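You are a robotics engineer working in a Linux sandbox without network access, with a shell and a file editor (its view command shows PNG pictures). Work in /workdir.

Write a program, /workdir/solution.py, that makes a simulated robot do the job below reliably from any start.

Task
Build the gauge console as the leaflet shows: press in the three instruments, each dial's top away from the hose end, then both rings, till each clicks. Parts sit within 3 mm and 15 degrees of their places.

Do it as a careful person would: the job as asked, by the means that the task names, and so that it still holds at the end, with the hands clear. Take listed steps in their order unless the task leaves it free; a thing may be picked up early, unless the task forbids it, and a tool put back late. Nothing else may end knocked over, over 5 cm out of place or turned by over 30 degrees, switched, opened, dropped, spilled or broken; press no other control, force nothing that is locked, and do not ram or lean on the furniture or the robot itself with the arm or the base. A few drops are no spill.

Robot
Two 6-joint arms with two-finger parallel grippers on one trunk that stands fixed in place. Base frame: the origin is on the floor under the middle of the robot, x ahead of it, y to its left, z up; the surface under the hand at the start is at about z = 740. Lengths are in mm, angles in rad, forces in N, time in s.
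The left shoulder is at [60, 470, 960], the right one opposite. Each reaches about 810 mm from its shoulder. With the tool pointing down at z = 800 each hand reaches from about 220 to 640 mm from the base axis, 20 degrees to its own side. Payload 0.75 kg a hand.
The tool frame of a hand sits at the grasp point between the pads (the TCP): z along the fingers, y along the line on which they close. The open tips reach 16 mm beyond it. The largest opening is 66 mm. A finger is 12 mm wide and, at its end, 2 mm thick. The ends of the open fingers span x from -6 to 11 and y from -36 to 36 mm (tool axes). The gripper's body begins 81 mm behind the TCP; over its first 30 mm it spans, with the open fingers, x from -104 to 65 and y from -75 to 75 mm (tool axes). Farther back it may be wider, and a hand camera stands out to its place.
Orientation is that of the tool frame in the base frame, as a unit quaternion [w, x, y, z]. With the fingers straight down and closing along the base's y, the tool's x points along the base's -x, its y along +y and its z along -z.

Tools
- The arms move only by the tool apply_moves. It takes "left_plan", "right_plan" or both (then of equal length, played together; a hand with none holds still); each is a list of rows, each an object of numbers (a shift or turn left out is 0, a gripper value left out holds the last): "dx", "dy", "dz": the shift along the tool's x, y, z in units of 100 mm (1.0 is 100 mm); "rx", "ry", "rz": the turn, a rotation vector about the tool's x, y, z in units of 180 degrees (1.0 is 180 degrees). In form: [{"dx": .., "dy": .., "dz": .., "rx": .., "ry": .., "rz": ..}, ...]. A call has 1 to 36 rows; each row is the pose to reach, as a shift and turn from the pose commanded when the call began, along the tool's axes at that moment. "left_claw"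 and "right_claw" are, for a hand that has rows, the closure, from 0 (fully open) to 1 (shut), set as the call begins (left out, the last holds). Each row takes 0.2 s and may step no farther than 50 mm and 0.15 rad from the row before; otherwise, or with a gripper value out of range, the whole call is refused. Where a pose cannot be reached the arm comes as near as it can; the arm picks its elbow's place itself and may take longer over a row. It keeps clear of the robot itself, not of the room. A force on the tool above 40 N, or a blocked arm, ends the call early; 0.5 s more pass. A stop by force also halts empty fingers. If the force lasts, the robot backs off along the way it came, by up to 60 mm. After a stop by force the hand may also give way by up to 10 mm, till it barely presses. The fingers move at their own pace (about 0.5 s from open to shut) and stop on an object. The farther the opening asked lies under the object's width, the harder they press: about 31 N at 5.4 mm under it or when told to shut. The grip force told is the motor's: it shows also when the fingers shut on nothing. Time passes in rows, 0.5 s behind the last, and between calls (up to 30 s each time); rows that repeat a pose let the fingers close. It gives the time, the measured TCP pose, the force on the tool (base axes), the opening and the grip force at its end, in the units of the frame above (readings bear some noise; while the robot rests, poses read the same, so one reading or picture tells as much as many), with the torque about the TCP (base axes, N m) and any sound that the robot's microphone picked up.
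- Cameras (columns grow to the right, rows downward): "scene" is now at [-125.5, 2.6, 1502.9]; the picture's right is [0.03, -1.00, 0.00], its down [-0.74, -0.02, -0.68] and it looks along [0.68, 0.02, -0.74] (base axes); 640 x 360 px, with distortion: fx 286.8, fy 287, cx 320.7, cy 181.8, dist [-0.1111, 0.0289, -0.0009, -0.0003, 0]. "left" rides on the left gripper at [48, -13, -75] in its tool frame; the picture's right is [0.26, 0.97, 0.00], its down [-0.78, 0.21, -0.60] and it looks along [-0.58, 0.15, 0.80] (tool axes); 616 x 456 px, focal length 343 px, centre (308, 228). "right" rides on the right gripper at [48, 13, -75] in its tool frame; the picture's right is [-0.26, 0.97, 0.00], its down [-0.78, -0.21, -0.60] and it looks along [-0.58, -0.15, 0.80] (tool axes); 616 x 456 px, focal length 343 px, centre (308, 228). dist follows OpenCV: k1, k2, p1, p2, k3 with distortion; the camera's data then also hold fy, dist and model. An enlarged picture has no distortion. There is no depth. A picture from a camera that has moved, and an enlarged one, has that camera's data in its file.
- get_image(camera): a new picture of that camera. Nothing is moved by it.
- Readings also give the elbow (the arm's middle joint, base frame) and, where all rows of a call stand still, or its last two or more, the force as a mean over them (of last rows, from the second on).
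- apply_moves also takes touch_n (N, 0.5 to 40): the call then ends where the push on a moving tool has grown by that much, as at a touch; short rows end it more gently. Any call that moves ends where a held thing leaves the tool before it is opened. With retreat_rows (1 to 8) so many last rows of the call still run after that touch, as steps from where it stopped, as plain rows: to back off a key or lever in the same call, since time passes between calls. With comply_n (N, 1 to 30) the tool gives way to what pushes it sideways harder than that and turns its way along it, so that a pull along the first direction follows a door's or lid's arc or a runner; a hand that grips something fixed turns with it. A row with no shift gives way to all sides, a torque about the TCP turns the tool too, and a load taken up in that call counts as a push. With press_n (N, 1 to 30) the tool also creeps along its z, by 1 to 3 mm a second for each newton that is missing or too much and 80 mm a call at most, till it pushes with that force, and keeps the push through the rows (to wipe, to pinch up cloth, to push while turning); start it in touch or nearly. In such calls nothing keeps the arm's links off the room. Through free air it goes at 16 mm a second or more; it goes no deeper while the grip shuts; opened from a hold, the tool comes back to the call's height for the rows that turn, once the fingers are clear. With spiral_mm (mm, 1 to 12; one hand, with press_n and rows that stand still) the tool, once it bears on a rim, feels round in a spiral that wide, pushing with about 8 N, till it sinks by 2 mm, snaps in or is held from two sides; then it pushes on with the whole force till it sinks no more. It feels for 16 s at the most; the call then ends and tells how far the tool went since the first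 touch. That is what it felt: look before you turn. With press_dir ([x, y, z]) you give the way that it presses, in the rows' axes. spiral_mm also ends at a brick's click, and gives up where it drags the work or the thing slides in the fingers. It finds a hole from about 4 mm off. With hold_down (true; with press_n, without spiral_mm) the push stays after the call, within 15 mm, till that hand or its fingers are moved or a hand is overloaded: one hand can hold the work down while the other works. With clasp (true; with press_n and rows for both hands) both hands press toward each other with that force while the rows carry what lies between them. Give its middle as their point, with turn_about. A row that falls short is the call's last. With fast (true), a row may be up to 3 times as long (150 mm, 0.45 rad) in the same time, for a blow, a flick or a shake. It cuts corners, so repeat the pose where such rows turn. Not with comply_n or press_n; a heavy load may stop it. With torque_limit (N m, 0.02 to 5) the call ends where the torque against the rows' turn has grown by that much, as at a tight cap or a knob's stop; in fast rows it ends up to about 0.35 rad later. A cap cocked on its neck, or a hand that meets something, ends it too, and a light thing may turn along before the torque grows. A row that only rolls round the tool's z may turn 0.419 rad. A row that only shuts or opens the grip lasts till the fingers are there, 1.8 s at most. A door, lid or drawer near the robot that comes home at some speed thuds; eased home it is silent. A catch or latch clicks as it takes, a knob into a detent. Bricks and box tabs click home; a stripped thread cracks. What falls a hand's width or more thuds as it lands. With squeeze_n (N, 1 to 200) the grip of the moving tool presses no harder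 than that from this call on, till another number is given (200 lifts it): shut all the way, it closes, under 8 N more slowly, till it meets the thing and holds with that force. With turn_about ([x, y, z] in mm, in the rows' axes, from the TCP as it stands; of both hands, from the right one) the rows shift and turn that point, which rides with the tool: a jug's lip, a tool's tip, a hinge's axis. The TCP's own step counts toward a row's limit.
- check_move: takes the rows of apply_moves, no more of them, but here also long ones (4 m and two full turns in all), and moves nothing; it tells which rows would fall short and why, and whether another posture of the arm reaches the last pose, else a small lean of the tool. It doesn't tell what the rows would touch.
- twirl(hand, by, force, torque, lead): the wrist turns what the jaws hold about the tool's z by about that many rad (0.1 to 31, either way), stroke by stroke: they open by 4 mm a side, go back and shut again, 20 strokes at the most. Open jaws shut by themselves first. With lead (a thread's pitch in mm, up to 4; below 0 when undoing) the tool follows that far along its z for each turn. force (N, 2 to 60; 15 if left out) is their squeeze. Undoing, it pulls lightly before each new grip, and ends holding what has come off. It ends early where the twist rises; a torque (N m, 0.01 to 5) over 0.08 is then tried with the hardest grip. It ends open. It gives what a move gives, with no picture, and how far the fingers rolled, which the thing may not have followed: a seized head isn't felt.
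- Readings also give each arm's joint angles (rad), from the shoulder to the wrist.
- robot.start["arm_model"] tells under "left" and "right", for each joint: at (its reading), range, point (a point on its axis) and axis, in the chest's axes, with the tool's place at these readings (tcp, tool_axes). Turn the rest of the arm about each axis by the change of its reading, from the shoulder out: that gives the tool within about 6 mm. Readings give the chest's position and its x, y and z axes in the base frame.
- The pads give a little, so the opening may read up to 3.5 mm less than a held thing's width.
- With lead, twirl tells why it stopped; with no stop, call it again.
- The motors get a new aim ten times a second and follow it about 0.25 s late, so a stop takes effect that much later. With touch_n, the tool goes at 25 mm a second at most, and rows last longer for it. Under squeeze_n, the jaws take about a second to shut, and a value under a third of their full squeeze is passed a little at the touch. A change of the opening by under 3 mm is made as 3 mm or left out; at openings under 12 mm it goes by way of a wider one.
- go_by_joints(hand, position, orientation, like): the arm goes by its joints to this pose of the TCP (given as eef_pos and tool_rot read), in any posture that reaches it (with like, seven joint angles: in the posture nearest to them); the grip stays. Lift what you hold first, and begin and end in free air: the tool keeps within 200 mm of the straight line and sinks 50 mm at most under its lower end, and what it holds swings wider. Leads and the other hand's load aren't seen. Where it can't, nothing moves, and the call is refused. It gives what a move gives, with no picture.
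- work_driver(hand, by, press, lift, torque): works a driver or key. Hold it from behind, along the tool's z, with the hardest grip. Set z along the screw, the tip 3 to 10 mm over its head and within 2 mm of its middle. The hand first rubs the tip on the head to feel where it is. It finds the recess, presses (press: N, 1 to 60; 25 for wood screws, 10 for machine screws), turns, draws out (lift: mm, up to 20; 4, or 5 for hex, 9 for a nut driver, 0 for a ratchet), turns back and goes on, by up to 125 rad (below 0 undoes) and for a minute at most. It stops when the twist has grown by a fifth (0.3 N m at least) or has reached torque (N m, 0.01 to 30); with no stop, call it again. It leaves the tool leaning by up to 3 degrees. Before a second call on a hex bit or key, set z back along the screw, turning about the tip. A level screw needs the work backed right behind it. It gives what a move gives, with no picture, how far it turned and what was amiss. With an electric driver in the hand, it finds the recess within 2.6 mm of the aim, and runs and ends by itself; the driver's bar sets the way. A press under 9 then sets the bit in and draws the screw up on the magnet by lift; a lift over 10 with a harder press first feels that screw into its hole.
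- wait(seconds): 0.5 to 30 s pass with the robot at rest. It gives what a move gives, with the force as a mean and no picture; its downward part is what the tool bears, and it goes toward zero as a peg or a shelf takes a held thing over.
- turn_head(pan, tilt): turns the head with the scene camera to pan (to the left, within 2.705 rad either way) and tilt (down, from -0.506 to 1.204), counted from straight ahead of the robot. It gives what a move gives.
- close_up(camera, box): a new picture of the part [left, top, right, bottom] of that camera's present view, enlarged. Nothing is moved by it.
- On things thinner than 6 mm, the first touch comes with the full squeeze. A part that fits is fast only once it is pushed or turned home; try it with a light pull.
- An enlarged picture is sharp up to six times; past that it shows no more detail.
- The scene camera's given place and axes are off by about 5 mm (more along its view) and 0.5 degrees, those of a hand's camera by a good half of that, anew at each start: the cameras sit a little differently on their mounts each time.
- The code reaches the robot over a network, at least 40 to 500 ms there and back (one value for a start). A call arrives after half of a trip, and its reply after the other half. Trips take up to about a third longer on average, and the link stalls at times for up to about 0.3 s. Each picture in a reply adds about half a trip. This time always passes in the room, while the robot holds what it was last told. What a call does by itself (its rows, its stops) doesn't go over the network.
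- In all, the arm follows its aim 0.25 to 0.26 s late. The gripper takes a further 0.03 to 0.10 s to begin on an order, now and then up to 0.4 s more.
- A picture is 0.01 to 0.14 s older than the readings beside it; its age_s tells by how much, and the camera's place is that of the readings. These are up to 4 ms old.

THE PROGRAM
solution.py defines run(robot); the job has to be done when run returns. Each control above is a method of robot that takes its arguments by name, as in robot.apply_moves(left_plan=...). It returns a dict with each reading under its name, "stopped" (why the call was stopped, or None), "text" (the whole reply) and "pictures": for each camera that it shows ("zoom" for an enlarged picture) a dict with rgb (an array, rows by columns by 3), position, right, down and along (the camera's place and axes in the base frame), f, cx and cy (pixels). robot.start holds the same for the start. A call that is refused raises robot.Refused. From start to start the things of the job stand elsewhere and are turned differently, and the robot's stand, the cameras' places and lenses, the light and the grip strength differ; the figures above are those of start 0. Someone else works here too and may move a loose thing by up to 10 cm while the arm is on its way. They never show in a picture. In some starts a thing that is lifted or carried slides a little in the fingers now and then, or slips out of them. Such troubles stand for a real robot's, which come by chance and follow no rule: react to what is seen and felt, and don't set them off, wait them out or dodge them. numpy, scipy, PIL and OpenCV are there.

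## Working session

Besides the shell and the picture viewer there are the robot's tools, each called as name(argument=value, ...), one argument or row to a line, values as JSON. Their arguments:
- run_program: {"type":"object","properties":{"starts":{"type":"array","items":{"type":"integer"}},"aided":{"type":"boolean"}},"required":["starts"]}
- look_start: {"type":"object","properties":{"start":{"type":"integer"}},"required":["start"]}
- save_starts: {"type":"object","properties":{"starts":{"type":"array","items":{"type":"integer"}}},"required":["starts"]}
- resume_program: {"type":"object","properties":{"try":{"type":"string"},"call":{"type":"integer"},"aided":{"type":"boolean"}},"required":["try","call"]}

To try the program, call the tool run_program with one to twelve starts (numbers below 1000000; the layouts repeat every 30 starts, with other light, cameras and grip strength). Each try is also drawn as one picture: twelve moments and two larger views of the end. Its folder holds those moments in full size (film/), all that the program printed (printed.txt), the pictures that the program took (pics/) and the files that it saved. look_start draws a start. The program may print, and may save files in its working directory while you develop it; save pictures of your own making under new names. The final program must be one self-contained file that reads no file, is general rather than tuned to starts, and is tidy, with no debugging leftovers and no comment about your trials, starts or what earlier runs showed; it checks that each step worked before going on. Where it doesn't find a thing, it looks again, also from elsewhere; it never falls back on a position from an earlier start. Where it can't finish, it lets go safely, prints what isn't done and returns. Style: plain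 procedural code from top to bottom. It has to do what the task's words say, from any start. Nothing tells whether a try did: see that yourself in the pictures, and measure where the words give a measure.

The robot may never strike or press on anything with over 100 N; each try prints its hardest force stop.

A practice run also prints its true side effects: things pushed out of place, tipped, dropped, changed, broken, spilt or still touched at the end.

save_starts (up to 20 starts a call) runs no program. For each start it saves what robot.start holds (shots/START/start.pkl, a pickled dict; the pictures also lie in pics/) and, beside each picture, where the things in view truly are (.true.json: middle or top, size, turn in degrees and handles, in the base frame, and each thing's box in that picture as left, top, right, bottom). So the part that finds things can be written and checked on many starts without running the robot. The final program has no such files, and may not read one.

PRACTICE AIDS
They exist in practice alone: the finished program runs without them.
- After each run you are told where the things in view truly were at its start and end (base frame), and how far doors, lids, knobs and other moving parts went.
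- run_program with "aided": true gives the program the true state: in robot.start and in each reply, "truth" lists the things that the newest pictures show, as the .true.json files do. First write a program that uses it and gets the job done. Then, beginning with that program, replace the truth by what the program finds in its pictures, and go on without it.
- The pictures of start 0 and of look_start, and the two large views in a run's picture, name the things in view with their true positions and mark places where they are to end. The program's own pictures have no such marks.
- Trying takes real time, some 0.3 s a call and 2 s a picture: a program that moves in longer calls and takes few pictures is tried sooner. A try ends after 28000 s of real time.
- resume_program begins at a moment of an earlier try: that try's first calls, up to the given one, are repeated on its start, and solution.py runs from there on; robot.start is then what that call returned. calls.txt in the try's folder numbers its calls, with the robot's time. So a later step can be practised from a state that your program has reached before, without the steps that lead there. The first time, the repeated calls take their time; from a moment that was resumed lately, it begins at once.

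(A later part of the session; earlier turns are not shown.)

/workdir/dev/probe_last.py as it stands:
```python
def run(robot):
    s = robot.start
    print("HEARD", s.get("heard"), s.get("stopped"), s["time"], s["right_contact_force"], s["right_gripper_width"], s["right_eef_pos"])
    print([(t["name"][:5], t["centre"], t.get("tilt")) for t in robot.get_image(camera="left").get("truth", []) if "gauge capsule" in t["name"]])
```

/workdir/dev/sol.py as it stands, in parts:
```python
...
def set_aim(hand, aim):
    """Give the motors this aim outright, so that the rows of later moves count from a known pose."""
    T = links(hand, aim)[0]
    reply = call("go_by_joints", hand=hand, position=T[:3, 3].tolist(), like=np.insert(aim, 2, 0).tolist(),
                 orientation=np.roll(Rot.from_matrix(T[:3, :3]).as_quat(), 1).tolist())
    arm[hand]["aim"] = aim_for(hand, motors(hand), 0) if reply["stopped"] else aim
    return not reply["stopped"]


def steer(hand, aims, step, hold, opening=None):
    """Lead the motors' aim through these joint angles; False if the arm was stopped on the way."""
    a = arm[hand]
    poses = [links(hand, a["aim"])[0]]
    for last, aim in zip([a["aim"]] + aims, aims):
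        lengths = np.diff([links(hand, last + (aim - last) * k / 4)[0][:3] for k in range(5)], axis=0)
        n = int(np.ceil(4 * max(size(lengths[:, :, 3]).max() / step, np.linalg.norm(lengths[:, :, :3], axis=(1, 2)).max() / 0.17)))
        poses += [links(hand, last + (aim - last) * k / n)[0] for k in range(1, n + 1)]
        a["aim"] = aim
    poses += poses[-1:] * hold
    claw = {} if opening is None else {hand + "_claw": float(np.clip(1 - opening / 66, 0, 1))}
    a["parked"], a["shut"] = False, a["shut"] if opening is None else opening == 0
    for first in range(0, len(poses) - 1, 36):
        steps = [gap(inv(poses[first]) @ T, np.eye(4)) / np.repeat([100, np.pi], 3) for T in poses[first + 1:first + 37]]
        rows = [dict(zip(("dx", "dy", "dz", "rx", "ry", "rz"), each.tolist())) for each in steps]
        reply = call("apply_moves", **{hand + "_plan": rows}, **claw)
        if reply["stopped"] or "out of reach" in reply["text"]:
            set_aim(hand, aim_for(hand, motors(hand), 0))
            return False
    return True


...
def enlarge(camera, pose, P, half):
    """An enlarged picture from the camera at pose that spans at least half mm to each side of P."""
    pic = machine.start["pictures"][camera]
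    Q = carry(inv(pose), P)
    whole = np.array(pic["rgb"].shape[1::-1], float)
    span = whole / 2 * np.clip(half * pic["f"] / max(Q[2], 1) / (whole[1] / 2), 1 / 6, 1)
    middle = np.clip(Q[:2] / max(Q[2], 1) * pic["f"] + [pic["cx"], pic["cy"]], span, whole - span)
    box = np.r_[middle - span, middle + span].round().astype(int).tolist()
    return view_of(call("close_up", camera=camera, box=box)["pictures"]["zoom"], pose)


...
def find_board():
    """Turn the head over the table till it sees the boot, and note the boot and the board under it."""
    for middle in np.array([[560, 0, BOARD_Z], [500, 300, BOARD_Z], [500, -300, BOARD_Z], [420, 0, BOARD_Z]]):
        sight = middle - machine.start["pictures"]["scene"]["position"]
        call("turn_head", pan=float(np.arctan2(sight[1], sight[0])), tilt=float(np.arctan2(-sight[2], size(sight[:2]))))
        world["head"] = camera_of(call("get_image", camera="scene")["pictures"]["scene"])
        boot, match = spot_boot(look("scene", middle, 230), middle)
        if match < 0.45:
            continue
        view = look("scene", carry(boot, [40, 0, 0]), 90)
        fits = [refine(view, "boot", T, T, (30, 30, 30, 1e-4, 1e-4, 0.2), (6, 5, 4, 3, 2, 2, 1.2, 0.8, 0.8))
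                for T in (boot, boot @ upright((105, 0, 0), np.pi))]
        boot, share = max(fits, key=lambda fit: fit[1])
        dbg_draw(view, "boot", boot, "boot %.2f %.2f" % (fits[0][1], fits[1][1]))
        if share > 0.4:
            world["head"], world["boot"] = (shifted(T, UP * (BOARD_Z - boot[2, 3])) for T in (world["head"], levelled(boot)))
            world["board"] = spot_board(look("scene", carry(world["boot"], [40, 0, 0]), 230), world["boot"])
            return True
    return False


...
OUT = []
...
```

run_program(
  starts=[20011,31112,42223,53334,64445,75556,86667,97778,108889,219990,330101,441212],
)

```text
start 20011: the program ran to its end; ended at 595 s after 296 calls; force stops 0; side effects: none; picture: runs/036_start20011/film.png
truly, at the start (base frame, mm): pressure gauge capsule middle [530.0, 145.0, 765.0], turned -40.0 degrees; depth gauge capsule middle [510.0, -100.0, 763.0], turned -155.0 degrees; compass capsule middle [565.0, -175.0, 765.0], turned -60.0 degrees; gauge guard ring middle [590.0, 225.0, 756.0], turned 90.0 degrees; compass bezel middle [610.0, -95.0, 756.0], turned 90.0 degrees; console boot middle [560.0, 20.0, 760.0], turned -90.0 degrees; console job board middle [565.0, 20.0, 750.0], turned -90.0 degrees; blue hose middle [502.0, -405.0, 744.0]
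truly, at the end (base frame, mm): pressure gauge capsule middle [524.0, 22.0, 772.0], turned -90.0 degrees; depth gauge capsule middle [582.0, 22.0, 769.0], turned -89.0 degrees; compass capsule middle [634.0, 22.0, 772.0], turned -92.0 degrees; gauge guard ring middle [524.0, 22.0, 785.0], turned 70.0 degrees; compass bezel middle [634.0, 22.0, 784.0], turned 74.0 degrees; blue hose middle [502.0, -405.0, 744.0]; red hose middle [502.0, -523.0, 744.0]; blue hose plug middle [607.0, -373.0, 747.0], turned -90.0 degrees; blue hose plug middle [607.0, -437.0, 747.0], turned -90.0 degrees; red hose plug middle [607.0, -491.0, 747.0], turned -90.0 degrees; red hose plug middle [607.0, -555.0, 747.0], turned -90.0 degrees; green hose middle [502.0, -641.0, 744.0]; green hose plug middle [607.0, -609.0, 747.0], turned -90.0 degrees; console boot middle [560.0, 22.0, 760.0], turned -90.0 degrees; console job board middle [565.0, 20.0, 750.0], turned -90.0 degrees
The console is built.

start 31112: the program ran to its end; ended at 529 s after 282 calls; force stops 0; side effects: none; picture: runs/036_start31112/film.png
truly, at the start (base frame, mm): pressure gauge capsule middle [530.0, 145.0, 765.0], turned -40.0 degrees; depth gauge capsule middle [510.0, -100.0, 763.0], turned -155.0 degrees; compass capsule middle [565.0, -175.0, 765.0], turned -60.0 degrees; gauge guard ring middle [590.0, 225.0, 756.0], turned 90.0 degrees; compass bezel middle [610.0, -95.0, 756.0], turned 90.0 degrees; console boot middle [560.0, 20.0, 760.0], turned -90.0 degrees; console job board middle [565.0, 20.0, 750.0], turned -90.0 degrees
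truly, at the end (base frame, mm): pressure gauge capsule middle [522.0, 20.0, 772.0], turned -90.0 degrees; depth gauge capsule middle [580.0, 20.0, 769.0], turned -89.0 degrees; compass capsule middle [632.0, 20.0, 772.0], turned -92.0 degrees; gauge guard ring middle [522.0, 20.0, 785.0], turned 72.0 degrees; compass bezel middle [632.0, 20.0, 784.0], turned 64.0 degrees; blue hose middle [502.0, -405.0, 744.0]; red hose middle [502.0, -523.0, 744.0]; blue hose plug middle [607.0, -373.0, 747.0], turned -90.0 degrees; red hose plug middle [607.0, -555.0, 747.0], turned -90.0 degrees; green hose middle [502.0, -641.0, 744.0]; green hose plug middle [607.0, -609.0, 747.0], turned -90.0 degrees; console boot middle [558.0, 20.0, 760.0], turned -90.0 degrees; console job board middle [565.0, 20.0, 750.0], turned -90.0 degrees
The console is built.

start 42223: the program ran to its end; ended at 424 s after 263 calls; force stops 0; side effects: none; picture: runs/036_start42223/film.png
truly, at the start (base frame, mm): pressure gauge capsule middle [530.0, 145.0, 765.0], turned -40.0 degrees; depth gauge capsule middle [510.0, -100.0, 763.0], turned -155.0 degrees; compass capsule middle [565.0, -175.0, 765.0], turned -60.0 degrees; gauge guard ring middle [590.0, 225.0, 756.0], turned 90.0 degrees; compass bezel middle [610.0, -95.0, 756.0], turned 90.0 degrees; console boot middle [560.0, 20.0, 760.0], turned -90.0 degrees; console job board middle [565.0, 20.0, 750.0], turned -90.0 degrees; blue hose middle [502.0, -405.0, 744.0]
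truly, at the end (base frame, mm): pressure gauge capsule middle [523.0, 20.0, 772.0], turned -90.0 degrees; depth gauge capsule middle [581.0, 21.0, 769.0], turned -89.0 degrees; compass capsule middle [633.0, 21.0, 772.0], turned -91.0 degrees; gauge guard ring middle [523.0, 20.0, 785.0], turned 72.0 degrees; compass bezel middle [633.0, 21.0, 784.0], turned 74.0 degrees; blue hose middle [502.0, -405.0, 744.0]; red hose middle [502.0, -523.0, 744.0]; blue hose plug middle [607.0, -373.0, 747.0], turned -90.0 degrees; blue hose plug middle [607.0, -437.0, 747.0], turned -90.0 degrees; red hose plug middle [607.0, -491.0, 747.0], turned -90.0 degrees; red hose plug middle [607.0, -555.0, 747.0], turned -90.0 degrees; green hose middle [502.0, -641.0, 744.0]; green hose plug middle [607.0, -609.0, 747.0], turned -90.0 degrees; console boot middle [558.0, 21.0, 760.0], turned -90.0 degrees; console job board middle [565.0, 20.0, 750.0], turned -90.0 degrees
The console is built.

start 53334: the program ran to its end; ended at 394 s after 257 calls; force stops 0; side effects: none; picture: runs/036_start53334/film.png
truly, at the start (base frame, mm): pressure gauge capsule middle [530.0, 145.0, 765.0], turned -40.0 degrees; depth gauge capsule middle [510.0, -100.0, 763.0], turned -155.0 degrees; compass capsule middle [565.0, -175.0, 765.0], turned -60.0 degrees; gauge guard ring middle [590.0, 225.0, 756.0], turned 90.0 degrees; compass bezel middle [610.0, -95.0, 756.0], turned 90.0 degrees; console boot middle [560.0, 20.0, 760.0], turned -90.0 degrees; console job board middle [565.0, 20.0, 750.0], turned -90.0 degrees; blue hose middle [502.0, -405.0, 744.0]; blue hose plug middle [607.0, -373.0, 747.0], turned -90.0 degrees
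truly, at the end (base frame, mm): pressure gauge capsule middle [523.0, 21.0, 772.0], turned -88.0 degrees; depth gauge capsule middle [581.0, 22.0, 769.0], turned -88.0 degrees; compass capsule middle [633.0, 22.0, 772.0], turned -91.0 degrees; gauge guard ring middle [523.0, 21.0, 785.0], turned 72.0 degrees; compass bezel middle [633.0, 22.0, 784.0], turned 75.0 degrees; blue hose middle [502.0, -405.0, 744.0]; red hose middle [502.0, -523.0, 744.0]; blue hose plug middle [607.0, -373.0, 747.0], turned -90.0 degrees; blue hose plug middle [607.0, -437.0, 747.0], turned -90.0 degrees; green hose middle [502.0, -641.0, 744.0]; green hose plug middle [607.0, -609.0, 747.0], turned -90.0 degrees; console boot middle [558.0, 21.0, 760.0], turned -89.0 degrees; console job board middle [565.0, 20.0, 750.0], turned -90.0 degrees; green hose plug middle [607.0, -673.0, 747.0], turned -90.0 degrees
The console is built.

start 64445: the program ran to its end; ended at 398 s after 261 calls; force stops 0; side effects: none; picture: runs/036_start64445/film.png
truly, at the start (base frame, mm): pressure gauge capsule middle [530.0, 145.0, 765.0], turned -40.0 degrees; depth gauge capsule middle [510.0, -100.0, 763.0], turned -155.0 degrees; compass capsule middle [565.0, -175.0, 765.0], turned -60.0 degrees; gauge guard ring middle [590.0, 225.0, 756.0], turned 90.0 degrees; compass bezel middle [610.0, -95.0, 756.0], turned 90.0 degrees; console boot middle [560.0, 20.0, 760.0], turned -90.0 degrees; console job board middle [565.0, 20.0, 750.0], turned -90.0 degrees; blue hose middle [502.0, -405.0, 744.0]
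truly, at the end (base frame, mm): pressure gauge capsule middle [523.0, 20.0, 772.0], turned -88.0 degrees; depth gauge capsule middle [581.0, 22.0, 769.0], turned -89.0 degrees; compass capsule middle [633.0, 23.0, 772.0], turned -92.0 degrees; gauge guard ring middle [523.0, 20.0, 785.0], turned 71.0 degrees; compass bezel middle [633.0, 23.0, 784.0], turned 83.0 degrees; blue hose middle [502.0, -405.0, 744.0]; red hose middle [502.0, -523.0, 744.0]; blue hose plug middle [608.0, -373.0, 747.0], turned -90.0 degrees; red hose plug middle [608.0, -555.0, 747.0], turned -90.0 degrees; green hose middle [503.0, -641.0, 744.0]; green hose plug middle [608.0, -609.0, 747.0], turned -90.0 degrees; console boot middle [558.0, 21.0, 760.0], turned -89.0 degrees; console job board middle [565.0, 20.0, 750.0], turned -90.0 degrees
The console is built.

start 75556: the program ran to its end; ended at 583 s after 302 calls; force stops 0; side effects: none; picture: runs/036_start75556/film.png
truly, at the start (base frame, mm): pressure gauge capsule middle [530.0, 145.0, 765.0], turned -40.0 degrees; depth gauge capsule middle [510.0, -100.0, 763.0], turned -155.0 degrees; compass capsule middle [565.0, -175.0, 765.0], turned -60.0 degrees; gauge guard ring middle [590.0, 225.0, 756.0], turned 90.0 degrees; compass bezel middle [610.0, -95.0, 756.0], turned 90.0 degrees; console boot middle [560.0, 20.0, 760.0], turned -90.0 degrees; blue hose middle [502.0, -405.0, 744.0]; console job board middle [565.0, 20.0, 750.0], turned -90.0 degrees; blue hose plug middle [608.0, -373.0, 747.0], turned -90.0 degrees; blue hose plug middle [608.0, -437.0, 747.0], turned -90.0 degrees; red hose middle [502.0, -523.0, 744.0]
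truly, at the end (base frame, mm): pressure gauge capsule middle [522.0, 20.0, 772.0], turned -93.0 degrees; depth gauge capsule middle [580.0, 19.0, 769.0], turned -90.0 degrees; compass capsule middle [632.0, 18.0, 772.0], turned -93.0 degrees; gauge guard ring middle [522.0, 20.0, 785.0], turned 67.0 degrees; compass bezel middle [632.0, 18.0, 784.0], turned 84.0 degrees; blue hose middle [502.0, -405.0, 744.0]; red hose middle [502.0, -523.0, 744.0]; blue hose plug middle [608.0, -373.0, 747.0], turned -90.0 degrees; blue hose plug middle [608.0, -437.0, 747.0], turned -90.0 degrees; red hose plug middle [608.0, -491.0, 747.0], turned -90.0 degrees; green hose middle [503.0, -641.0, 744.0]; green hose plug middle [608.0, -609.0, 747.0], turned -90.0 degrees; console boot middle [558.0, 20.0, 760.0], turned -91.0 degrees; console job board middle [564.0, 20.0, 750.0], turned -90.0 degrees
The console is built.

start 86667: the program ran to its end; ended at 420 s after 249 calls; force stops 0; side effects: none; picture: runs/036_start86667/film.png
truly, at the start (base frame, mm): pressure gauge capsule middle [530.0, 145.0, 765.0], turned -40.0 degrees; depth gauge capsule middle [510.0, -100.0, 763.0], turned -155.0 degrees; compass capsule middle [565.0, -175.0, 765.0], turned -60.0 degrees; gauge guard ring middle [590.0, 225.0, 756.0], turned 90.0 degrees; compass bezel middle [610.0, -95.0, 756.0], turned 90.0 degrees; console boot middle [560.0, 20.0, 760.0], turned -90.0 degrees; console job board middle [565.0, 20.0, 750.0], turned -90.0 degrees
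truly, at the end (base frame, mm): pressure gauge capsule middle [523.0, 21.0, 772.0], turned -89.0 degrees; depth gauge capsule middle [581.0, 22.0, 769.0], turned -88.0 degrees; compass capsule middle [633.0, 23.0, 772.0], turned -91.0 degrees; gauge guard ring middle [523.0, 21.0, 785.0], turned 70.0 degrees; compass bezel middle [633.0, 23.0, 784.0], turned 84.0 degrees; blue hose middle [502.0, -405.0, 744.0]; red hose middle [502.0, -523.0, 744.0]; blue hose plug middle [607.0, -373.0, 747.0], turned -90.0 degrees; blue hose plug middle [607.0, -437.0, 747.0], turned -90.0 degrees; red hose plug middle [607.0, -555.0, 747.0], turned -90.0 degrees; green hose middle [502.0, -641.0, 744.0]; green hose plug middle [607.0, -609.0, 747.0], turned -90.0 degrees; console boot middle [558.0, 21.0, 760.0], turned -89.0 degrees; console job board middle [565.0, 20.0, 750.0], turned -90.0 degrees; green hose plug middle [607.0, -673.0, 747.0], turned -90.0 degrees
The console is built.

start 97778: the program ran to its end; ended at 467 s after 251 calls; force stops 0; side effects: none; picture: runs/036_start97778/film.png
truly, at the start (base frame, mm): pressure gauge capsule middle [530.0, 145.0, 765.0], turned -40.0 degrees; depth gauge capsule middle [510.0, -100.0, 763.0], turned -155.0 degrees; compass capsule middle [565.0, -175.0, 765.0], turned -60.0 degrees; gauge guard ring middle [590.0, 225.0, 756.0], turned 90.0 degrees; compass bezel middle [610.0, -95.0, 756.0], turned 90.0 degrees; console boot middle [560.0, 20.0, 760.0], turned -90.0 degrees; console job board middle [565.0, 20.0, 750.0], turned -90.0 degrees; blue hose middle [502.0, -405.0, 744.0]
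truly, at the end (base frame, mm): pressure gauge capsule middle [523.0, 21.0, 772.0], turned -91.0 degrees; depth gauge capsule middle [581.0, 21.0, 769.0], turned -89.0 degrees; compass capsule middle [633.0, 21.0, 772.0], turned -91.0 degrees; gauge guard ring middle [523.0, 21.0, 785.0], turned 72.0 degrees; compass bezel middle [633.0, 21.0, 784.0], turned 83.0 degrees; blue hose middle [502.0, -405.0, 744.0]; red hose middle [502.0, -523.0, 744.0]; blue hose plug middle [608.0, -373.0, 747.0], turned -90.0 degrees; blue hose plug middle [608.0, -437.0, 747.0], turned -90.0 degrees; green hose middle [503.0, -641.0, 744.0]; green hose plug middle [608.0, -609.0, 747.0], turned -90.0 degrees; console boot middle [558.0, 21.0, 760.0], turned -90.0 degrees; console job board middle [565.0, 20.0, 750.0], turned -90.0 degrees; green hose plug middle [608.0, -673.0, 747.0], turned -90.0 degrees
The console is built.

start 108889: the program ran to its end; ended at 412 s after 251 calls; force stops 0; side effects: none; picture: runs/036_start108889/film.png
truly, at the start (base frame, mm): pressure gauge capsule middle [530.0, 145.0, 765.0], turned -40.0 degrees; depth gauge capsule middle [510.0, -100.0, 763.0], turned -155.0 degrees; compass capsule middle [565.0, -175.0, 765.0], turned -60.0 degrees; gauge guard ring middle [590.0, 225.0, 756.0], turned 90.0 degrees; compass bezel middle [610.0, -95.0, 756.0], turned 90.0 degrees; console boot middle [560.0, 20.0, 760.0], turned -90.0 degrees; console job board middle [565.0, 20.0, 750.0], turned -90.0 degrees; blue hose middle [502.0, -405.0, 744.0]
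truly, at the end (base frame, mm): pressure gauge capsule middle [523.0, 20.0, 772.0], turned -91.0 degrees; depth gauge capsule middle [581.0, 20.0, 769.0], turned -89.0 degrees; compass capsule middle [633.0, 20.0, 772.0], turned -92.0 degrees; gauge guard ring middle [523.0, 20.0, 785.0], turned 77.0 degrees; compass bezel middle [633.0, 20.0, 784.0], turned 74.0 degrees; blue hose middle [502.0, -405.0, 744.0]; red hose middle [502.0, -523.0, 744.0]; blue hose plug middle [607.0, -373.0, 747.0], turned -90.0 degrees; blue hose plug middle [607.0, -437.0, 747.0], turned -90.0 degrees; red hose plug middle [607.0, -491.0, 747.0], turned -90.0 degrees; red hose plug middle [607.0, -555.0, 747.0], turned -90.0 degrees; green hose middle [502.0, -641.0, 744.0]; green hose plug middle [607.0, -609.0, 747.0], turned -90.0 degrees; console boot middle [558.0, 20.0, 760.0], turned -90.0 degrees; console job board middle [565.0, 20.0, 750.0], turned -90.0 degrees
The console is built.

start 219990: the program ran to its end; ended at 431 s after 268 calls; force stops 0; side effects: none; picture: runs/036_start219990/film.png
truly, at the start (base frame, mm): pressure gauge capsule middle [530.0, 145.0, 765.0], turned -40.0 degrees; depth gauge capsule middle [510.0, -100.0, 763.0], turned -155.0 degrees; compass capsule middle [565.0, -175.0, 765.0], turned -60.0 degrees; gauge guard ring middle [590.0, 225.0, 756.0], turned 90.0 degrees; compass bezel middle [610.0, -95.0, 756.0], turned 90.0 degrees; console boot middle [560.0, 20.0, 760.0], turned -90.0 degrees; console job board middle [565.0, 20.0, 750.0], turned -90.0 degrees; blue hose middle [502.0, -405.0, 744.0]; blue hose plug middle [607.0, -373.0, 747.0], turned -90.0 degrees; blue hose plug middle [607.0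, -437.0, 747.0], turned -90.0 degrees
truly, at the end (base frame, mm): pressure gauge capsule middle [523.0, 21.0, 772.0], turned -89.0 degrees; depth gauge capsule middle [581.0, 22.0, 769.0], turned -90.0 degrees; compass capsule middle [633.0, 23.0, 772.0], turned -90.0 degrees; gauge guard ring middle [523.0, 21.0, 785.0], turned 72.0 degrees; compass bezel middle [633.0, 23.0, 784.0], turned 84.0 degrees; blue hose middle [502.0, -405.0, 744.0]; red hose middle [502.0, -523.0, 744.0]; blue hose plug middle [607.0, -373.0, 747.0], turned -90.0 degrees; blue hose plug middle [607.0, -437.0, 747.0], turned -90.0 degrees; red hose plug middle [607.0, -491.0, 747.0], turned -90.0 degrees; red hose plug middle [607.0, -555.0, 747.0], turned -90.0 degrees; green hose middle [502.0, -641.0, 744.0]; green hose plug middle [607.0, -609.0, 747.0], turned -90.0 degrees; console boot middle [558.0, 21.0, 760.0], turned -89.0 degrees; console job board middle [565.0, 20.0, 750.0], turned -90.0 degrees; green hose plug middle [607.0, -673.0, 747.0], turned -90.0 degrees
The console is built.

start 330101: the program ran to its end; ended at 386 s after 248 calls; force stops 0; side effects: none; picture: runs/036_start330101/film.png
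truly, at the start (base frame, mm): pressure gauge capsule middle [530.0, 145.0, 765.0], turned -40.0 degrees; depth gauge capsule middle [510.0, -100.0, 763.0], turned -155.0 degrees; compass capsule middle [565.0, -175.0, 765.0], turned -60.0 degrees; gauge guard ring middle [590.0, 225.0, 756.0], turned 90.0 degrees; compass bezel middle [610.0, -95.0, 756.0], turned 90.0 degrees; console boot middle [560.0, 20.0, 760.0], turned -90.0 degrees; console job board middle [565.0, 20.0, 750.0], turned -90.0 degrees; blue hose middle [502.0, -405.0, 744.0]
truly, at the end (base frame, mm): pressure gauge capsule middle [523.0, 20.0, 772.0], turned -89.0 degrees; depth gauge capsule middle [581.0, 20.0, 769.0], turned -89.0 degrees; compass capsule middle [633.0, 21.0, 772.0], turned -92.0 degrees; gauge guard ring middle [523.0, 20.0, 785.0], turned 72.0 degrees; compass bezel middle [633.0, 21.0, 784.0], turned 92.0 degrees; blue hose middle [502.0, -405.0, 744.0]; red hose middle [502.0, -523.0, 744.0]; blue hose plug middle [607.0, -373.0, 747.0], turned -90.0 degrees; blue hose plug middle [607.0, -437.0, 747.0], turned -90.0 degrees; red hose plug middle [607.0, -555.0, 747.0], turned -90.0 degrees; green hose middle [502.0, -641.0, 744.0]; green hose plug middle [607.0, -609.0, 747.0], turned -90.0 degrees; console boot middle [559.0, 20.0, 760.0], turned -90.0 degrees; console job board middle [565.0, 20.0, 750.0], turned -90.0 degrees; green hose plug middle [607.0, -673.0, 747.0], turned -90.0 degrees
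The console is built.

start 441212: the program ran to its end; ended at 406 s after 269 calls; force stops 0; side effects: none; picture: runs/036_start441212/film.png
truly, at the start (base frame, mm): pressure gauge capsule middle [530.0, 145.0, 765.0], turned -40.0 degrees; depth gauge capsule middle [510.0, -100.0, 763.0], turned -155.0 degrees; compass capsule middle [565.0, -175.0, 765.0], turned -60.0 degrees; gauge guard ring middle [590.0, 225.0, 756.0], turned 90.0 degrees; compass bezel middle [610.0, -95.0, 756.0], turned 90.0 degrees; console boot middle [560.0, 20.0, 760.0], turned -90.0 degrees; console job board middle [565.0, 20.0, 750.0], turned -90.0 degrees; blue hose middle [502.0, -405.0, 744.0]
truly, at the end (base frame, mm): pressure gauge capsule middle [522.0, 21.0, 772.0], turned -89.0 degrees; depth gauge capsule middle [580.0, 22.0, 769.0], turned -90.0 degrees; compass capsule middle [632.0, 23.0, 772.0], turned -89.0 degrees; gauge guard ring middle [522.0, 21.0, 785.0], turned 72.0 degrees; compass bezel middle [632.0, 23.0, 784.0], turned 95.0 degrees; blue hose middle [502.0, -405.0, 744.0]; red hose middle [502.0, -523.0, 744.0]; blue hose plug middle [607.0, -373.0, 747.0], turned -90.0 degrees; red hose plug middle [607.0, -555.0, 747.0], turned -90.0 degrees; green hose middle [502.0, -641.0, 744.0]; green hose plug middle [607.0, -609.0, 747.0], turned -90.0 degrees; console boot middle [558.0, 21.0, 760.0], turned -89.0 degrees; console job board middle [564.0, 20.0, 750.0], turned -90.0 degrees; green hose plug middle [607.0, -673.0, 747.0], turned -90.0 degrees
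The console is built.
```

```bash
cd /workdir; ls runs/036_start20011 runs/036_start20011/film; for d in $(ls -d runs/036_start* | sort -t t -k4 -n); do echo -n "$d: "; awk '{print $4}' $d/calls.txt | sed 's/apply_moves/m/;s/close_up/c/;s/go_by_joints/J/;s/get_image/I/;s/turn_head/H/;s/wait/W/' | tr -d '\n'; echo; done
```

```text
runs/036_start20011:
calls.txt
film
film.png
pics
printed.txt
solution.py

runs/036_start20011/film:
00_0s.png
01_20s.png
02_49s.png
03_76s.png
04_98s.png
05_125s.png
06_166s.png
07_242s.png
08_308s.png
09_390s.png
10_487s.png
11_595s.png
runs/036_start108889: JJHIcccmImcmcmcmcmcmJmImcmcmcmcmcmJccmcmcmcmmccmcmcmmmmmcmmmmmmmcJJccmcmcmcmcmmccmcmcmmmmmmmcmmmmmmmmcJJccmcmcmcmmccmcmmmJccmcmcmcmcmmccmcmcmmmmmmcmmmmmmmmcJJccmcmJccmcmcmcmmccmccmcmmmmmcmmmmmmmcJJccmcmcmcmmccmcmmmmJccmcmcmcmmccmccmcmmmmmmcmmmmmmmmcJJ
runs/036_start20011: JJHIcccmImcmcmcmcmcmJmImcmcmcmcmcmJccmcmJccmcmcmcmmccmcmcmcmmmmmmcmmmmmmmmcJJccmcmcmcmmccmcmJmJJcmcmcmcmcmmccmcmmmmJccmcmcmcmcmmccmcmcmmmmmmmcmmmmmmmmcJJccmcmcmcmmccmcmmmJccmcmcmcmmccmcmcmmmmmmmcmmmmmmmcJJccmcmcmcmmccmccmcmmmmmmmcmmmmmmmmcJJccmcmcmcmmccmcmmmmJccmcmcmcmmccmccmcmcmmmmmmcmmmmmmmcJJ
runs/036_start219990: JJHIcccmImcmcmcmcmcmJmImcmcmcmcmcmJccmcmcmcmmccmcmcmcmmmmcmmmmmmmmcJJccmcmcmcmmccmcmmmJccmcmcmcmmccmcmcmcmmmmmmmcmmmmmmmmcJJccmcmcmcmmccmcmmmmJccmcmcmcmmccmcmcmmmmmmmcmmmmmmmcJJccmcmcmcmmccmccmcmcmmmmmmmmcmmmmmmmcJJccmcmcmcmmccmcmmmmJccmcmcmcmmccmccmcmmmmmmcmmmmmmmcJJ
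runs/036_start31112: JJHIcccmImcmcmcmcmcmJmImcmcmcmcmcmJccmcmcmcmmccmJmcmmmJJccmcmcmcmmJcmJccmcmcmcmmccmcmcmmmmmcmmmmmmmcJJccmcmcmcmmccmcmcmcmmmmmmmcmmmmmmmcJJccmcmcmcmcmmccmcmmmmJccmcmcmcmmccmcmcmmmmmmcmmmmmmmmcJJccmcmcmcmmccmccmcmmmmmmmmcmmmmmmcJJccmcmcmcmmccmcmmmmJccmcmcmcmmccmccmcmcmmmmcmmmmmmmmcJJ
runs/036_start330101: JJHIcccmImcmcmcmcmcmJmImcmcmcmcmcmJccmcmcmcmmccmcmcmcmmmmmmcmmmmmmmcJJccmcmcmcmmccmcmcmmmmmmcmmmmmmmmcJJccmcmcmcmmccmcmmmmJccmcmcmcmcmmccmcmcmmmmmmmcmmmmmmmcJJccmcmcmcmmccmccmcmmmmmcmmmmmmmcJJccmcmcmcmmccmcmmmmJccmcmcmcmmccmccmcmcmmmmmmcmmmmmmmmcJJ
runs/036_start42223: JJHIcccmImcmcmcmcmcmJmImcmcmcmcmcmJccmcmcmcmmccmcmcmmmmmmcmmmmmmmcJJccmcmcmcmmccmcmcmcmcmmmmmmcmmmmmmmmcJJccmcmcmcmmccmcmmmmJccmcmcmcmmccmcmcmmmmmmmcmmmmmmmmmmmmcJmcmmmmmmmmmJccmcmcmcmmccmccmcmmmmmmcmmmmmmmmcJJccmcmcmcmmccmcmmmmJccmcmcmcmmccmccmcmmmmmmcmmmmmmmcJJ
runs/036_start441212: JJHIcccmImcmcmcmcmcmJmImcmcmcmcmcmJccmcmcmcmmccmcmcmmmmmcmmmmmmmcJJccmcmcmcmmccmcmJmJJccmcmcmcmmccmcmcmcmmmmmmmmcmmmmmmmmcJJccmcmcmcmmccmcmmmJccmcmcmcmmccmcmcmcmmmmmmmcmmmmmmmmcJJccmcmcmcmmccmccmcmmmmmmmmcmmmmmmmcJJccmcmcmcmmccmcmmmmJccmcmcmcmmccmccmcmmmmmmmcmmmmmmmcJJ
runs/036_start53334: JJHIcccmImcmcmcmcmcmJmImcmcmcmcmcmJccmcmcmcmmccmcmcmcmmmmmmcmmmmmmmmcJJccmcmcmcmmccmcmcmcmmmmmmcmmmmmmmcJJccmcJccmcmcmcmmccmcmmmJccmcmcmcmcmmccmcmcmmmmmmcmmmmmmmcJJccmcmcmcmmccmccmcmcmmmmmmmcmmmmmmmmcJJccmcmcmcmmccmcmmmmJccmcmcmcmmccmccmcmcmmmmmmcmmmmmmmcJJ
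runs/036_start64445: JJHIcccmImcmcmcmcmcmJmImcmcmcmcmcmJccmcmcmcmmccmcmcmcmcmcmmmmmmmcmmmmmmmmcJJccmcmcmcmcmmccmcmcmcmcmmmmcmmmmmmmcJJccmcmcmcmcmcmmccmcmmmmJccmcmcmcmmccmcmcmcmmmmmmmcmmmmmmmcJJccmcmcmcmmccmccmcmcmmmmmcmmmmmmmmcJJccmcmcmcmmccmcmmmmJccmcmcmcmmccmccmcmmmmmcmmmmmmmmcJJ
runs/036_start75556: JJHIcccmImcmcmcmcmcmJmImcmcmcmcmcmJccmcmcmcmmccmcmcmcmcmmmmmmmcmmmmmmmcJJccmcmcmcmmccmcmcmcmmmmmmmcmmmmmmmmcJJccmcmcmcmmccmcmmmmJccmcmcmcmmccmcmcmcmmmmmmcmmmmmmmcJJccmcmcmcmmccmccmcmcmmmmmmmmcmcmcmmmmmmmmmcmcmmmmJJccmcmcmcmmccmccmcmmmmmcmmmmmmmmcJJccmcmcmcmmccmcmmmmJccmcmcmcmmccmccmcmmmmmmcmmmmmmmmcJJ
runs/036_start86667: JJHIcccmImcmcmcmcmcmJmImcmcmcmcmcmJccmcmcmcmmccmcmcmmmmmcmmmmmmmmmcJJccmcmcmcmmccmcmcmmmmmmcmmmmmmmcJJccmcmcmcmmccmcmmmJccmcmcmcmmccmcmcmcmmmmmmmcmmmmmmmcJJccmcmcmcmmccmccmcmcmmmmmmmcmmmmmmmmcJJccmcmcmcmmccmcmmmmJccmcmcmcmmccmccmcmcmmmmmmcmmmmmmmcJJ
runs/036_start97778: JJHIcccmImcmcmcmcmcmJmImcmcmcmcmcmJccmcmcmcmmccmcmcmcmmmmmmcmmmmmmmcJJccmcmcmcmmccmcmcmmmmmmcmmmmmmmmcJJccmcmcmcmmccmcmmmJccmcmcmcmcmmccmcmcmmmmmmmcmmmmmmmcJJccmcmcmcmmccmccmcmcmcmmmmmmcmmmmmmmcJJccmcmcmcmmccmcmmmmJccmcmcmcmmccmccmcmcmmmmmmcmmmmmmmcJJ
```

```bash
cd /workdir; ls runs/036_start20011/pics | head -100 | tr '\n' ' '; echo; ls runs/036_start20011/pics | wc -l; cat runs/036_start20011/printed.txt; ls dev
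```

```text
000_left.json 000_left.png 000_right.json 000_right.png 000_scene.json 000_scene.png 005_scene.json 005_scene.png 006_zoom.json 006_zoom.png 007_zoom.json 007_zoom.png 008_zoom.json 008_zoom.png 011_left.json 011_left.png 013_zoom.json 013_zoom.png 016_zoom.json 016_zoom.png 018_zoom.json 018_zoom.png 021_zoom.json 021_zoom.png 023_zoom.json 023_zoom.png 028_right.json 028_right.png 031_zoom.json 031_zoom.png 034_zoom.json 034_zoom.png 036_zoom.json 036_zoom.png 039_zoom.json 039_zoom.png 041_zoom.json 041_zoom.png 045_zoom.json 045_zoom.png 046_zoom.json 046_zoom.png 049_zoom.json 049_zoom.png 052_zoom.json 052_zoom.png 053_zoom.json 053_zoom.png 056_zoom.json 056_zoom.png 059_zoom.json 059_zoom.png 062_zoom.json 062_zoom.png 065_zoom.json 065_zoom.png 066_zoom.json 066_zoom.png 070_zoom.json 070_zoom.png 072_zoom.json 072_zoom.png 075_zoom.json 075_zoom.png 084_zoom.json 084_zoom.png 095_zoom.json 095_zoom.png 099_zoom.json 099_zoom.png 100_zoom.json 100_zoom.png 103_zoom.json 103_zoom.png 105_zoom.json 105_zoom.png 107_zoom.json 107_zoom.png 111_zoom.json 111_zoom.png 112_zoom.json 112_zoom.png 115_zoom.json 115_zoom.png 122_zoom.json 122_zoom.png 124_zoom.json 124_zoom.png 127_zoom.json 127_zoom.png 129_zoom.json 129_zoom.png 131_zoom.json 131_zoom.png 134_zoom.json 134_zoom.png 135_zoom.json 135_zoom.png 138_zoom.json 138_zoom.png 
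228
The console is built.
arms.py
arms_v1.py
arms_v2.py
arms_v3.py
arms_v4.py
arms_v5.py
arms_v6.py
bench.py
bias.py
bias2.py
bias3.py
bias4.py
bundle.py
clean.py
cmp.py
core.py
core_old.py
cov.py
dbg.py
drops.py
e1.py
e10.py
e11.py
e12.py
e13.py
e14.py
e2.py
e3.py
e3b.py
e4.py
e5.py
e6.py
e7.py
e8.py
e9.py
ed.py
ent.sh
ents.py
final_032.py
fit_fingers.py
hunts.py
job.py
job_v1.py
job_v2.py
job_v3.py
job_v4.py
job_v5.py
job_v6.py
lg.sh
lib0.py
m1.py
m10.py
m2.py
m3.py
m4.py
m5.py
m6.py
m7.py
m8.py
m9.py
mk.sh
mkres.py
p_cmd.py
plot.py
probe_last.py
show.py
side.py
slips.py
sm.py
sol.py
sol_cov.py
t_any.py
t_any2.py
t_drop.py
t_drop2.py
t_far.py
t_ik.py
t_mv.py
t_plan.py
t_plan2.py
t_sc2.py
t_scene.py
t_side.py
t_up.py
t_wide.py
tile.py
tru.py
util.py
vis.py
vis0.py
vis_v3.py
vis_v4.py
vis_v5.py
vis_v6.py
```

```bash
cd /workdir; cat dev/tile.py; cat > dev/pk.py <<'E'
"""pk.py OUT run:call ... : tile the pictures taken at these calls (number in calls.txt)"""
import sys,glob,cv2,numpy as np,re
def pics(run):
    calls=[l.split() for l in open(f'/workdir/runs/{run}/calls.txt') if l.split()[0].isdigit()]
    P=[c for c in calls if c[3] in('close_up',)]
    F=sorted(glob.glob(f'/workdir/runs/{run}/pics/*_zoom.png'))
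    return list(zip(P,F))
out=[]
for a in sys.argv[2:]:
    run,r=a.split(':'); lo,hi=map(int,r.split('-'))
    for c,f in pics(run):
        if lo<=int(c[0])<=hi:
            im=cv2.imread(f); im=cv2.resize(im,(400,int(400*im.shape[0]/im.shape[1])),interpolation=cv2.INTER_AREA)
            o=np.zeros((300,400,3),np.uint8); o[:im.shape[0]]=im[:300]
            cv2.putText(o,f'{run[9:]} #{c[0]} {c[1]}s',(4,16),0,0.55,(0,0,255),2); out.append(o)
while len(out)%4: out.append(np.zeros((300,400,3),np.uint8))
cv2.imwrite(sys.argv[1],np.vstack([np.hstack(out[i:i+4]) for i in range(0,len(out),4)]))
E
head -3 runs/036_start20011/calls.txt
python3 dev/pk.py /tmp/a.png 036_start20011:86-101 036_start441212:76-92
python3 dev/pk.py /tmp/b.png 036_start31112:42-80
```

```text
import sys
from PIL import Image, ImageDraw
def tile(files, out='/tmp/a.png', cols=3, w=None):
    ims=[Image.open(f).convert('RGB') if isinstance(f,str) else Image.fromarray(f) for f in files]
    if w: ims=[i.resize((w,int(i.height*w/i.width)),Image.LANCZOS) for i in ims]
    cw=max(i.width for i in ims); ch=max(i.height for i in ims)
    W=Image.new('RGB',(cw*min(cols,len(ims)),ch*((len(ims)+cols-1)//cols)))
    for k,i in enumerate(ims):
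        W.paste(i,((k%cols)*cw,(k//cols)*ch))
        if isinstance(files[k],str): ImageDraw.Draw(W).text(((k%cols)*cw+3,(k//cols)*ch+3),files[k].split('/')[-1],fill=(255,0,255))
    W.save(out)
if __name__=='__main__':
    tile(sys.argv[3:],cols=int(sys.argv[1]),w=int(sys.argv[2]) or None)
1 1.8 s go_by_joints
2 3.7 s go_by_joints
3 5.2 s turn_head
```

View /tmp/a.png

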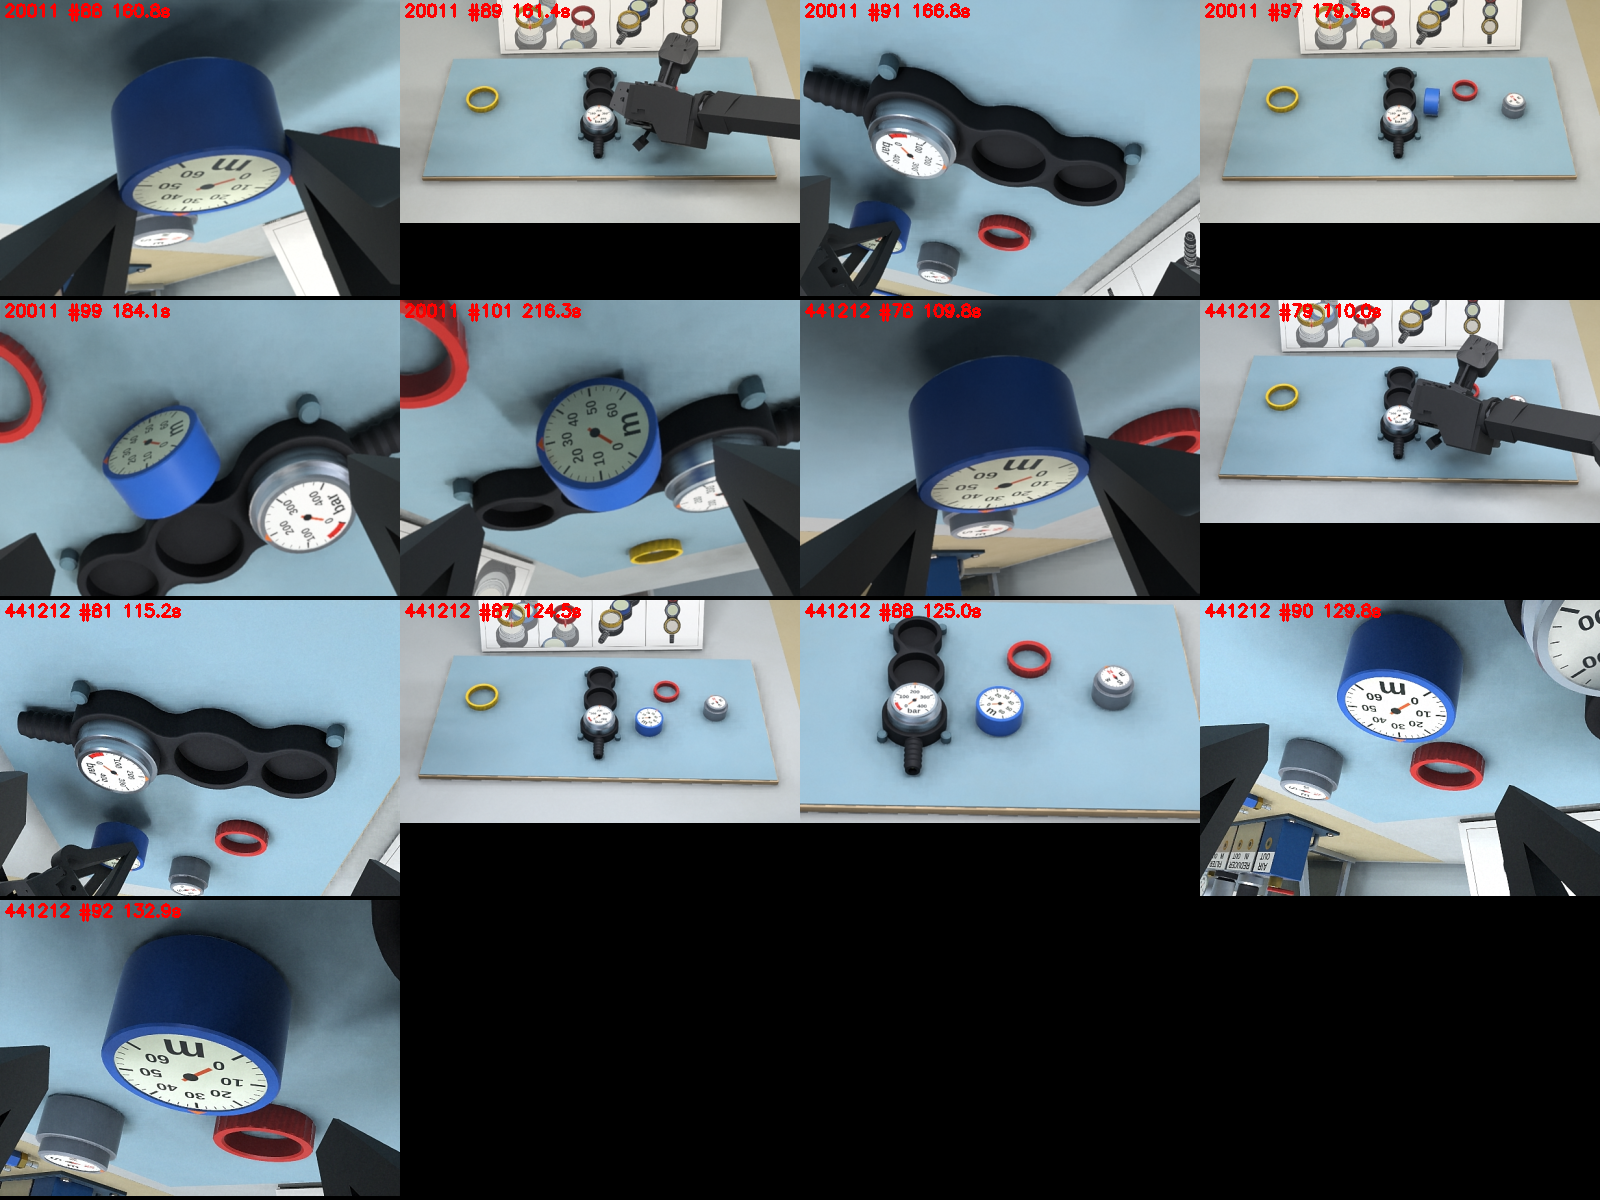

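View /tmp/b.png

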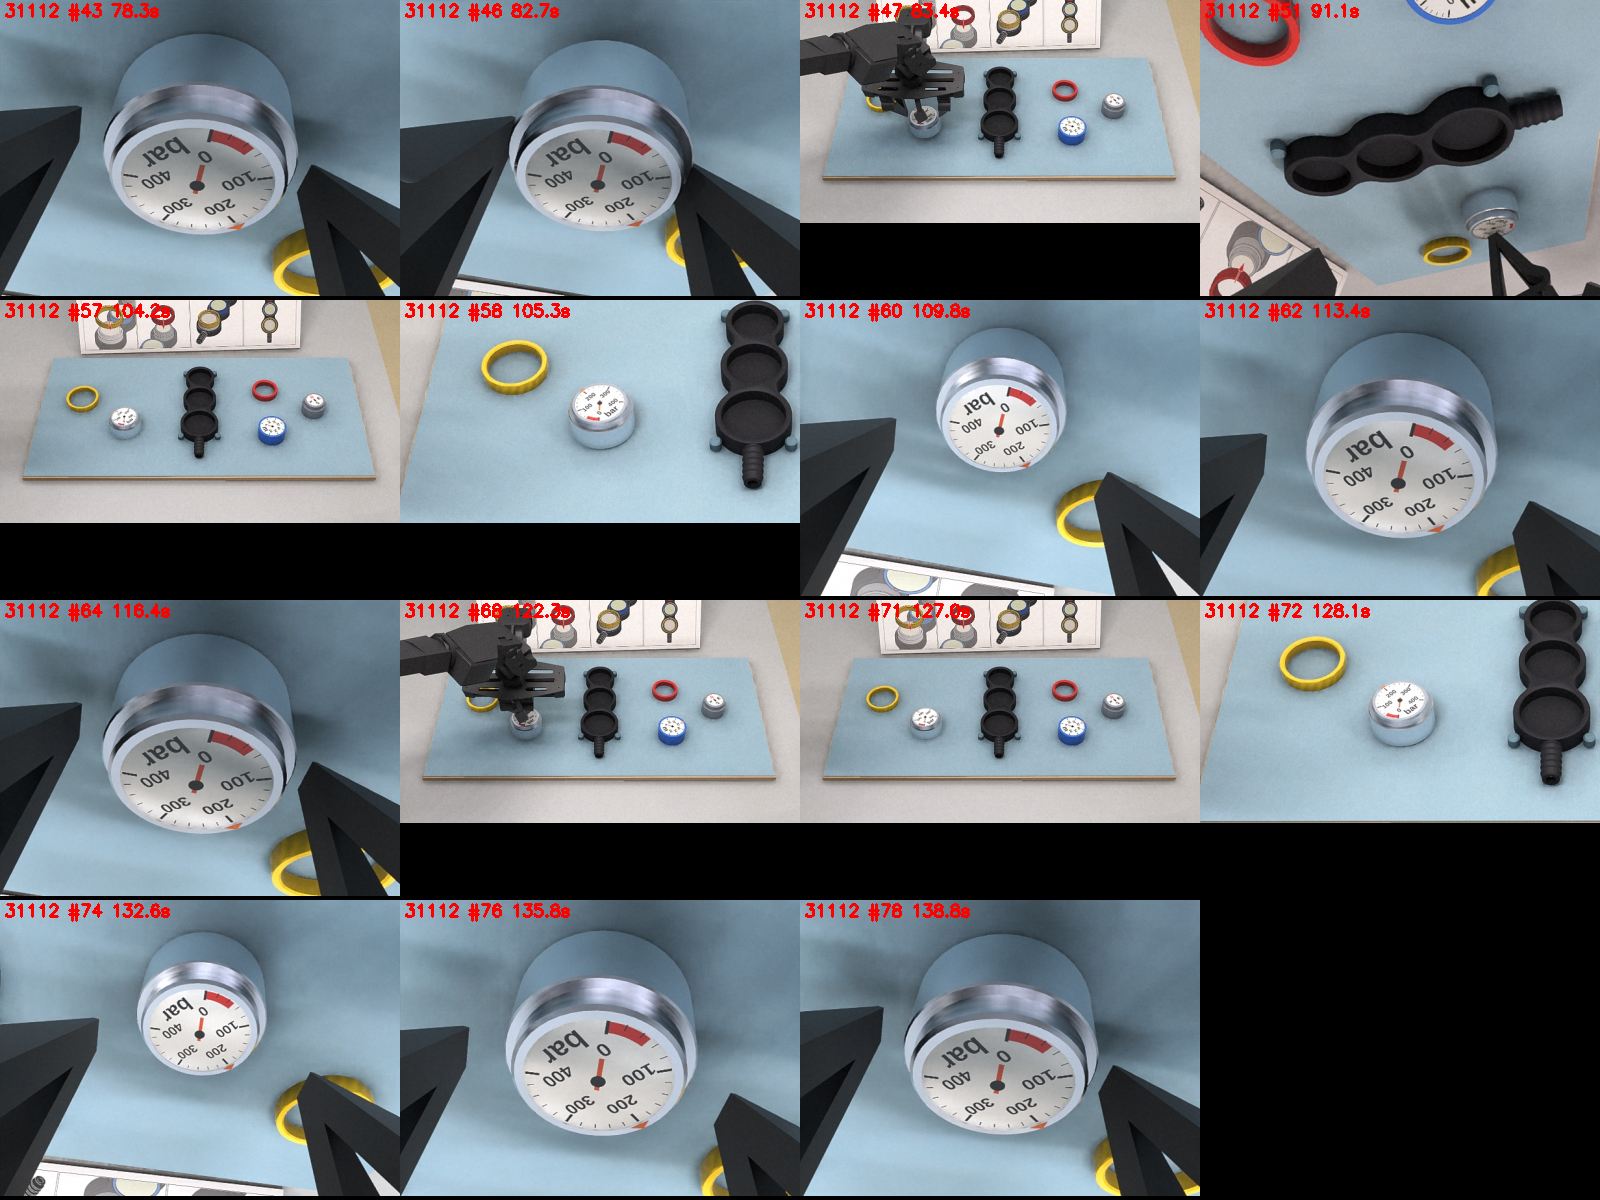

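```bash
cd /workdir; python3 dev/pk.py /tmp/a.png 036_start42223:142-176 036_start75556:172-215; sed -n 150,176p runs/036_start42223/calls.txt | tr '\n' ';'; echo; sed -n 176,220p runs/036_start75556/calls.txt | tr '\n' ';'
cat > /tmp/e.py <<'E'
import glob,cv2,numpy as np,re
out=[]
for d in sorted(glob.glob('/workdir/runs/036_start*'),key=lambda s:int(s.split('start')[1])):
    f=sorted(glob.glob(d+'/pics/*_zoom.png'))[-1]
    im=cv2.resize(cv2.imread(f),(400,296),interpolation=cv2.INTER_AREA); cv2.putText(im,d.split('start')[1],(4,16),0,0.55,(0,0,255),2); out.append(im)
cv2.imwrite('/tmp/b.png',np.vstack([np.hstack(out[i:i+4]) for i in range(0,12,4)]))
E
python3 /tmp/e.py
```

```text
150 245.1 s apply_moves;151 246.4 s apply_moves;152 247.8 s apply_moves;153 249.1 s apply_moves;154 250.3 s apply_moves;155 251.6 s apply_moves;156 252.8 s apply_moves;157 254.1 s apply_moves;158 255.8 s apply_moves;159 257.6 s apply_moves;160 259.3 s apply_moves;161 261.5 s apply_moves;162 261.7 s close_up;163 264.1 s go_by_joints;164 266.4 s apply_moves;165 266.5 s close_up;166 269.9 s apply_moves;167 272.2 s apply_moves;168 274.0 s apply_moves;169 275.5 s apply_moves;170 276.9 s apply_moves;171 278.6 s apply_moves;172 280.7 s apply_moves;173 282.5 s apply_moves;174 284.0 s apply_moves;175 286.1 s go_by_joints;176 286.2 s close_up;
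176 336.4 s close_up;177 341.9 s apply_moves;178 342.4 s close_up;179 343.0 s close_up;180 348.4 s apply_moves;181 348.9 s close_up;182 351.5 s apply_moves;183 351.9 s close_up;184 355.1 s apply_moves;185 358.8 s apply_moves;186 360.6 s apply_moves;187 362.3 s apply_moves;188 364.6 s apply_moves;189 367.0 s apply_moves;190 368.5 s apply_moves;191 370.0 s apply_moves;192 370.4 s close_up;193 373.9 s apply_moves;194 374.3 s close_up;195 376.9 s apply_moves;196 377.3 s close_up;197 381.9 s apply_moves;198 385.1 s apply_moves;199 386.8 s apply_moves;200 388.6 s apply_moves;201 390.3 s apply_moves;202 392.2 s apply_moves;203 393.8 s apply_moves;204 395.3 s apply_moves;205 396.8 s apply_moves;206 397.2 s close_up;207 401.4 s apply_moves;208 401.8 s close_up;209 404.0 s apply_moves;210 407.2 s apply_moves;211 409.7 s apply_moves;212 411.1 s apply_moves;213 412.9 s go_by_joints;214 415.6 s go_by_joints;215 416.0 s close_up;216 416.8 s close_up;217 420.8 s apply_moves;218 421.2 s close_up;219 424.6 s apply_moves;220 425.0 s close_up;
```

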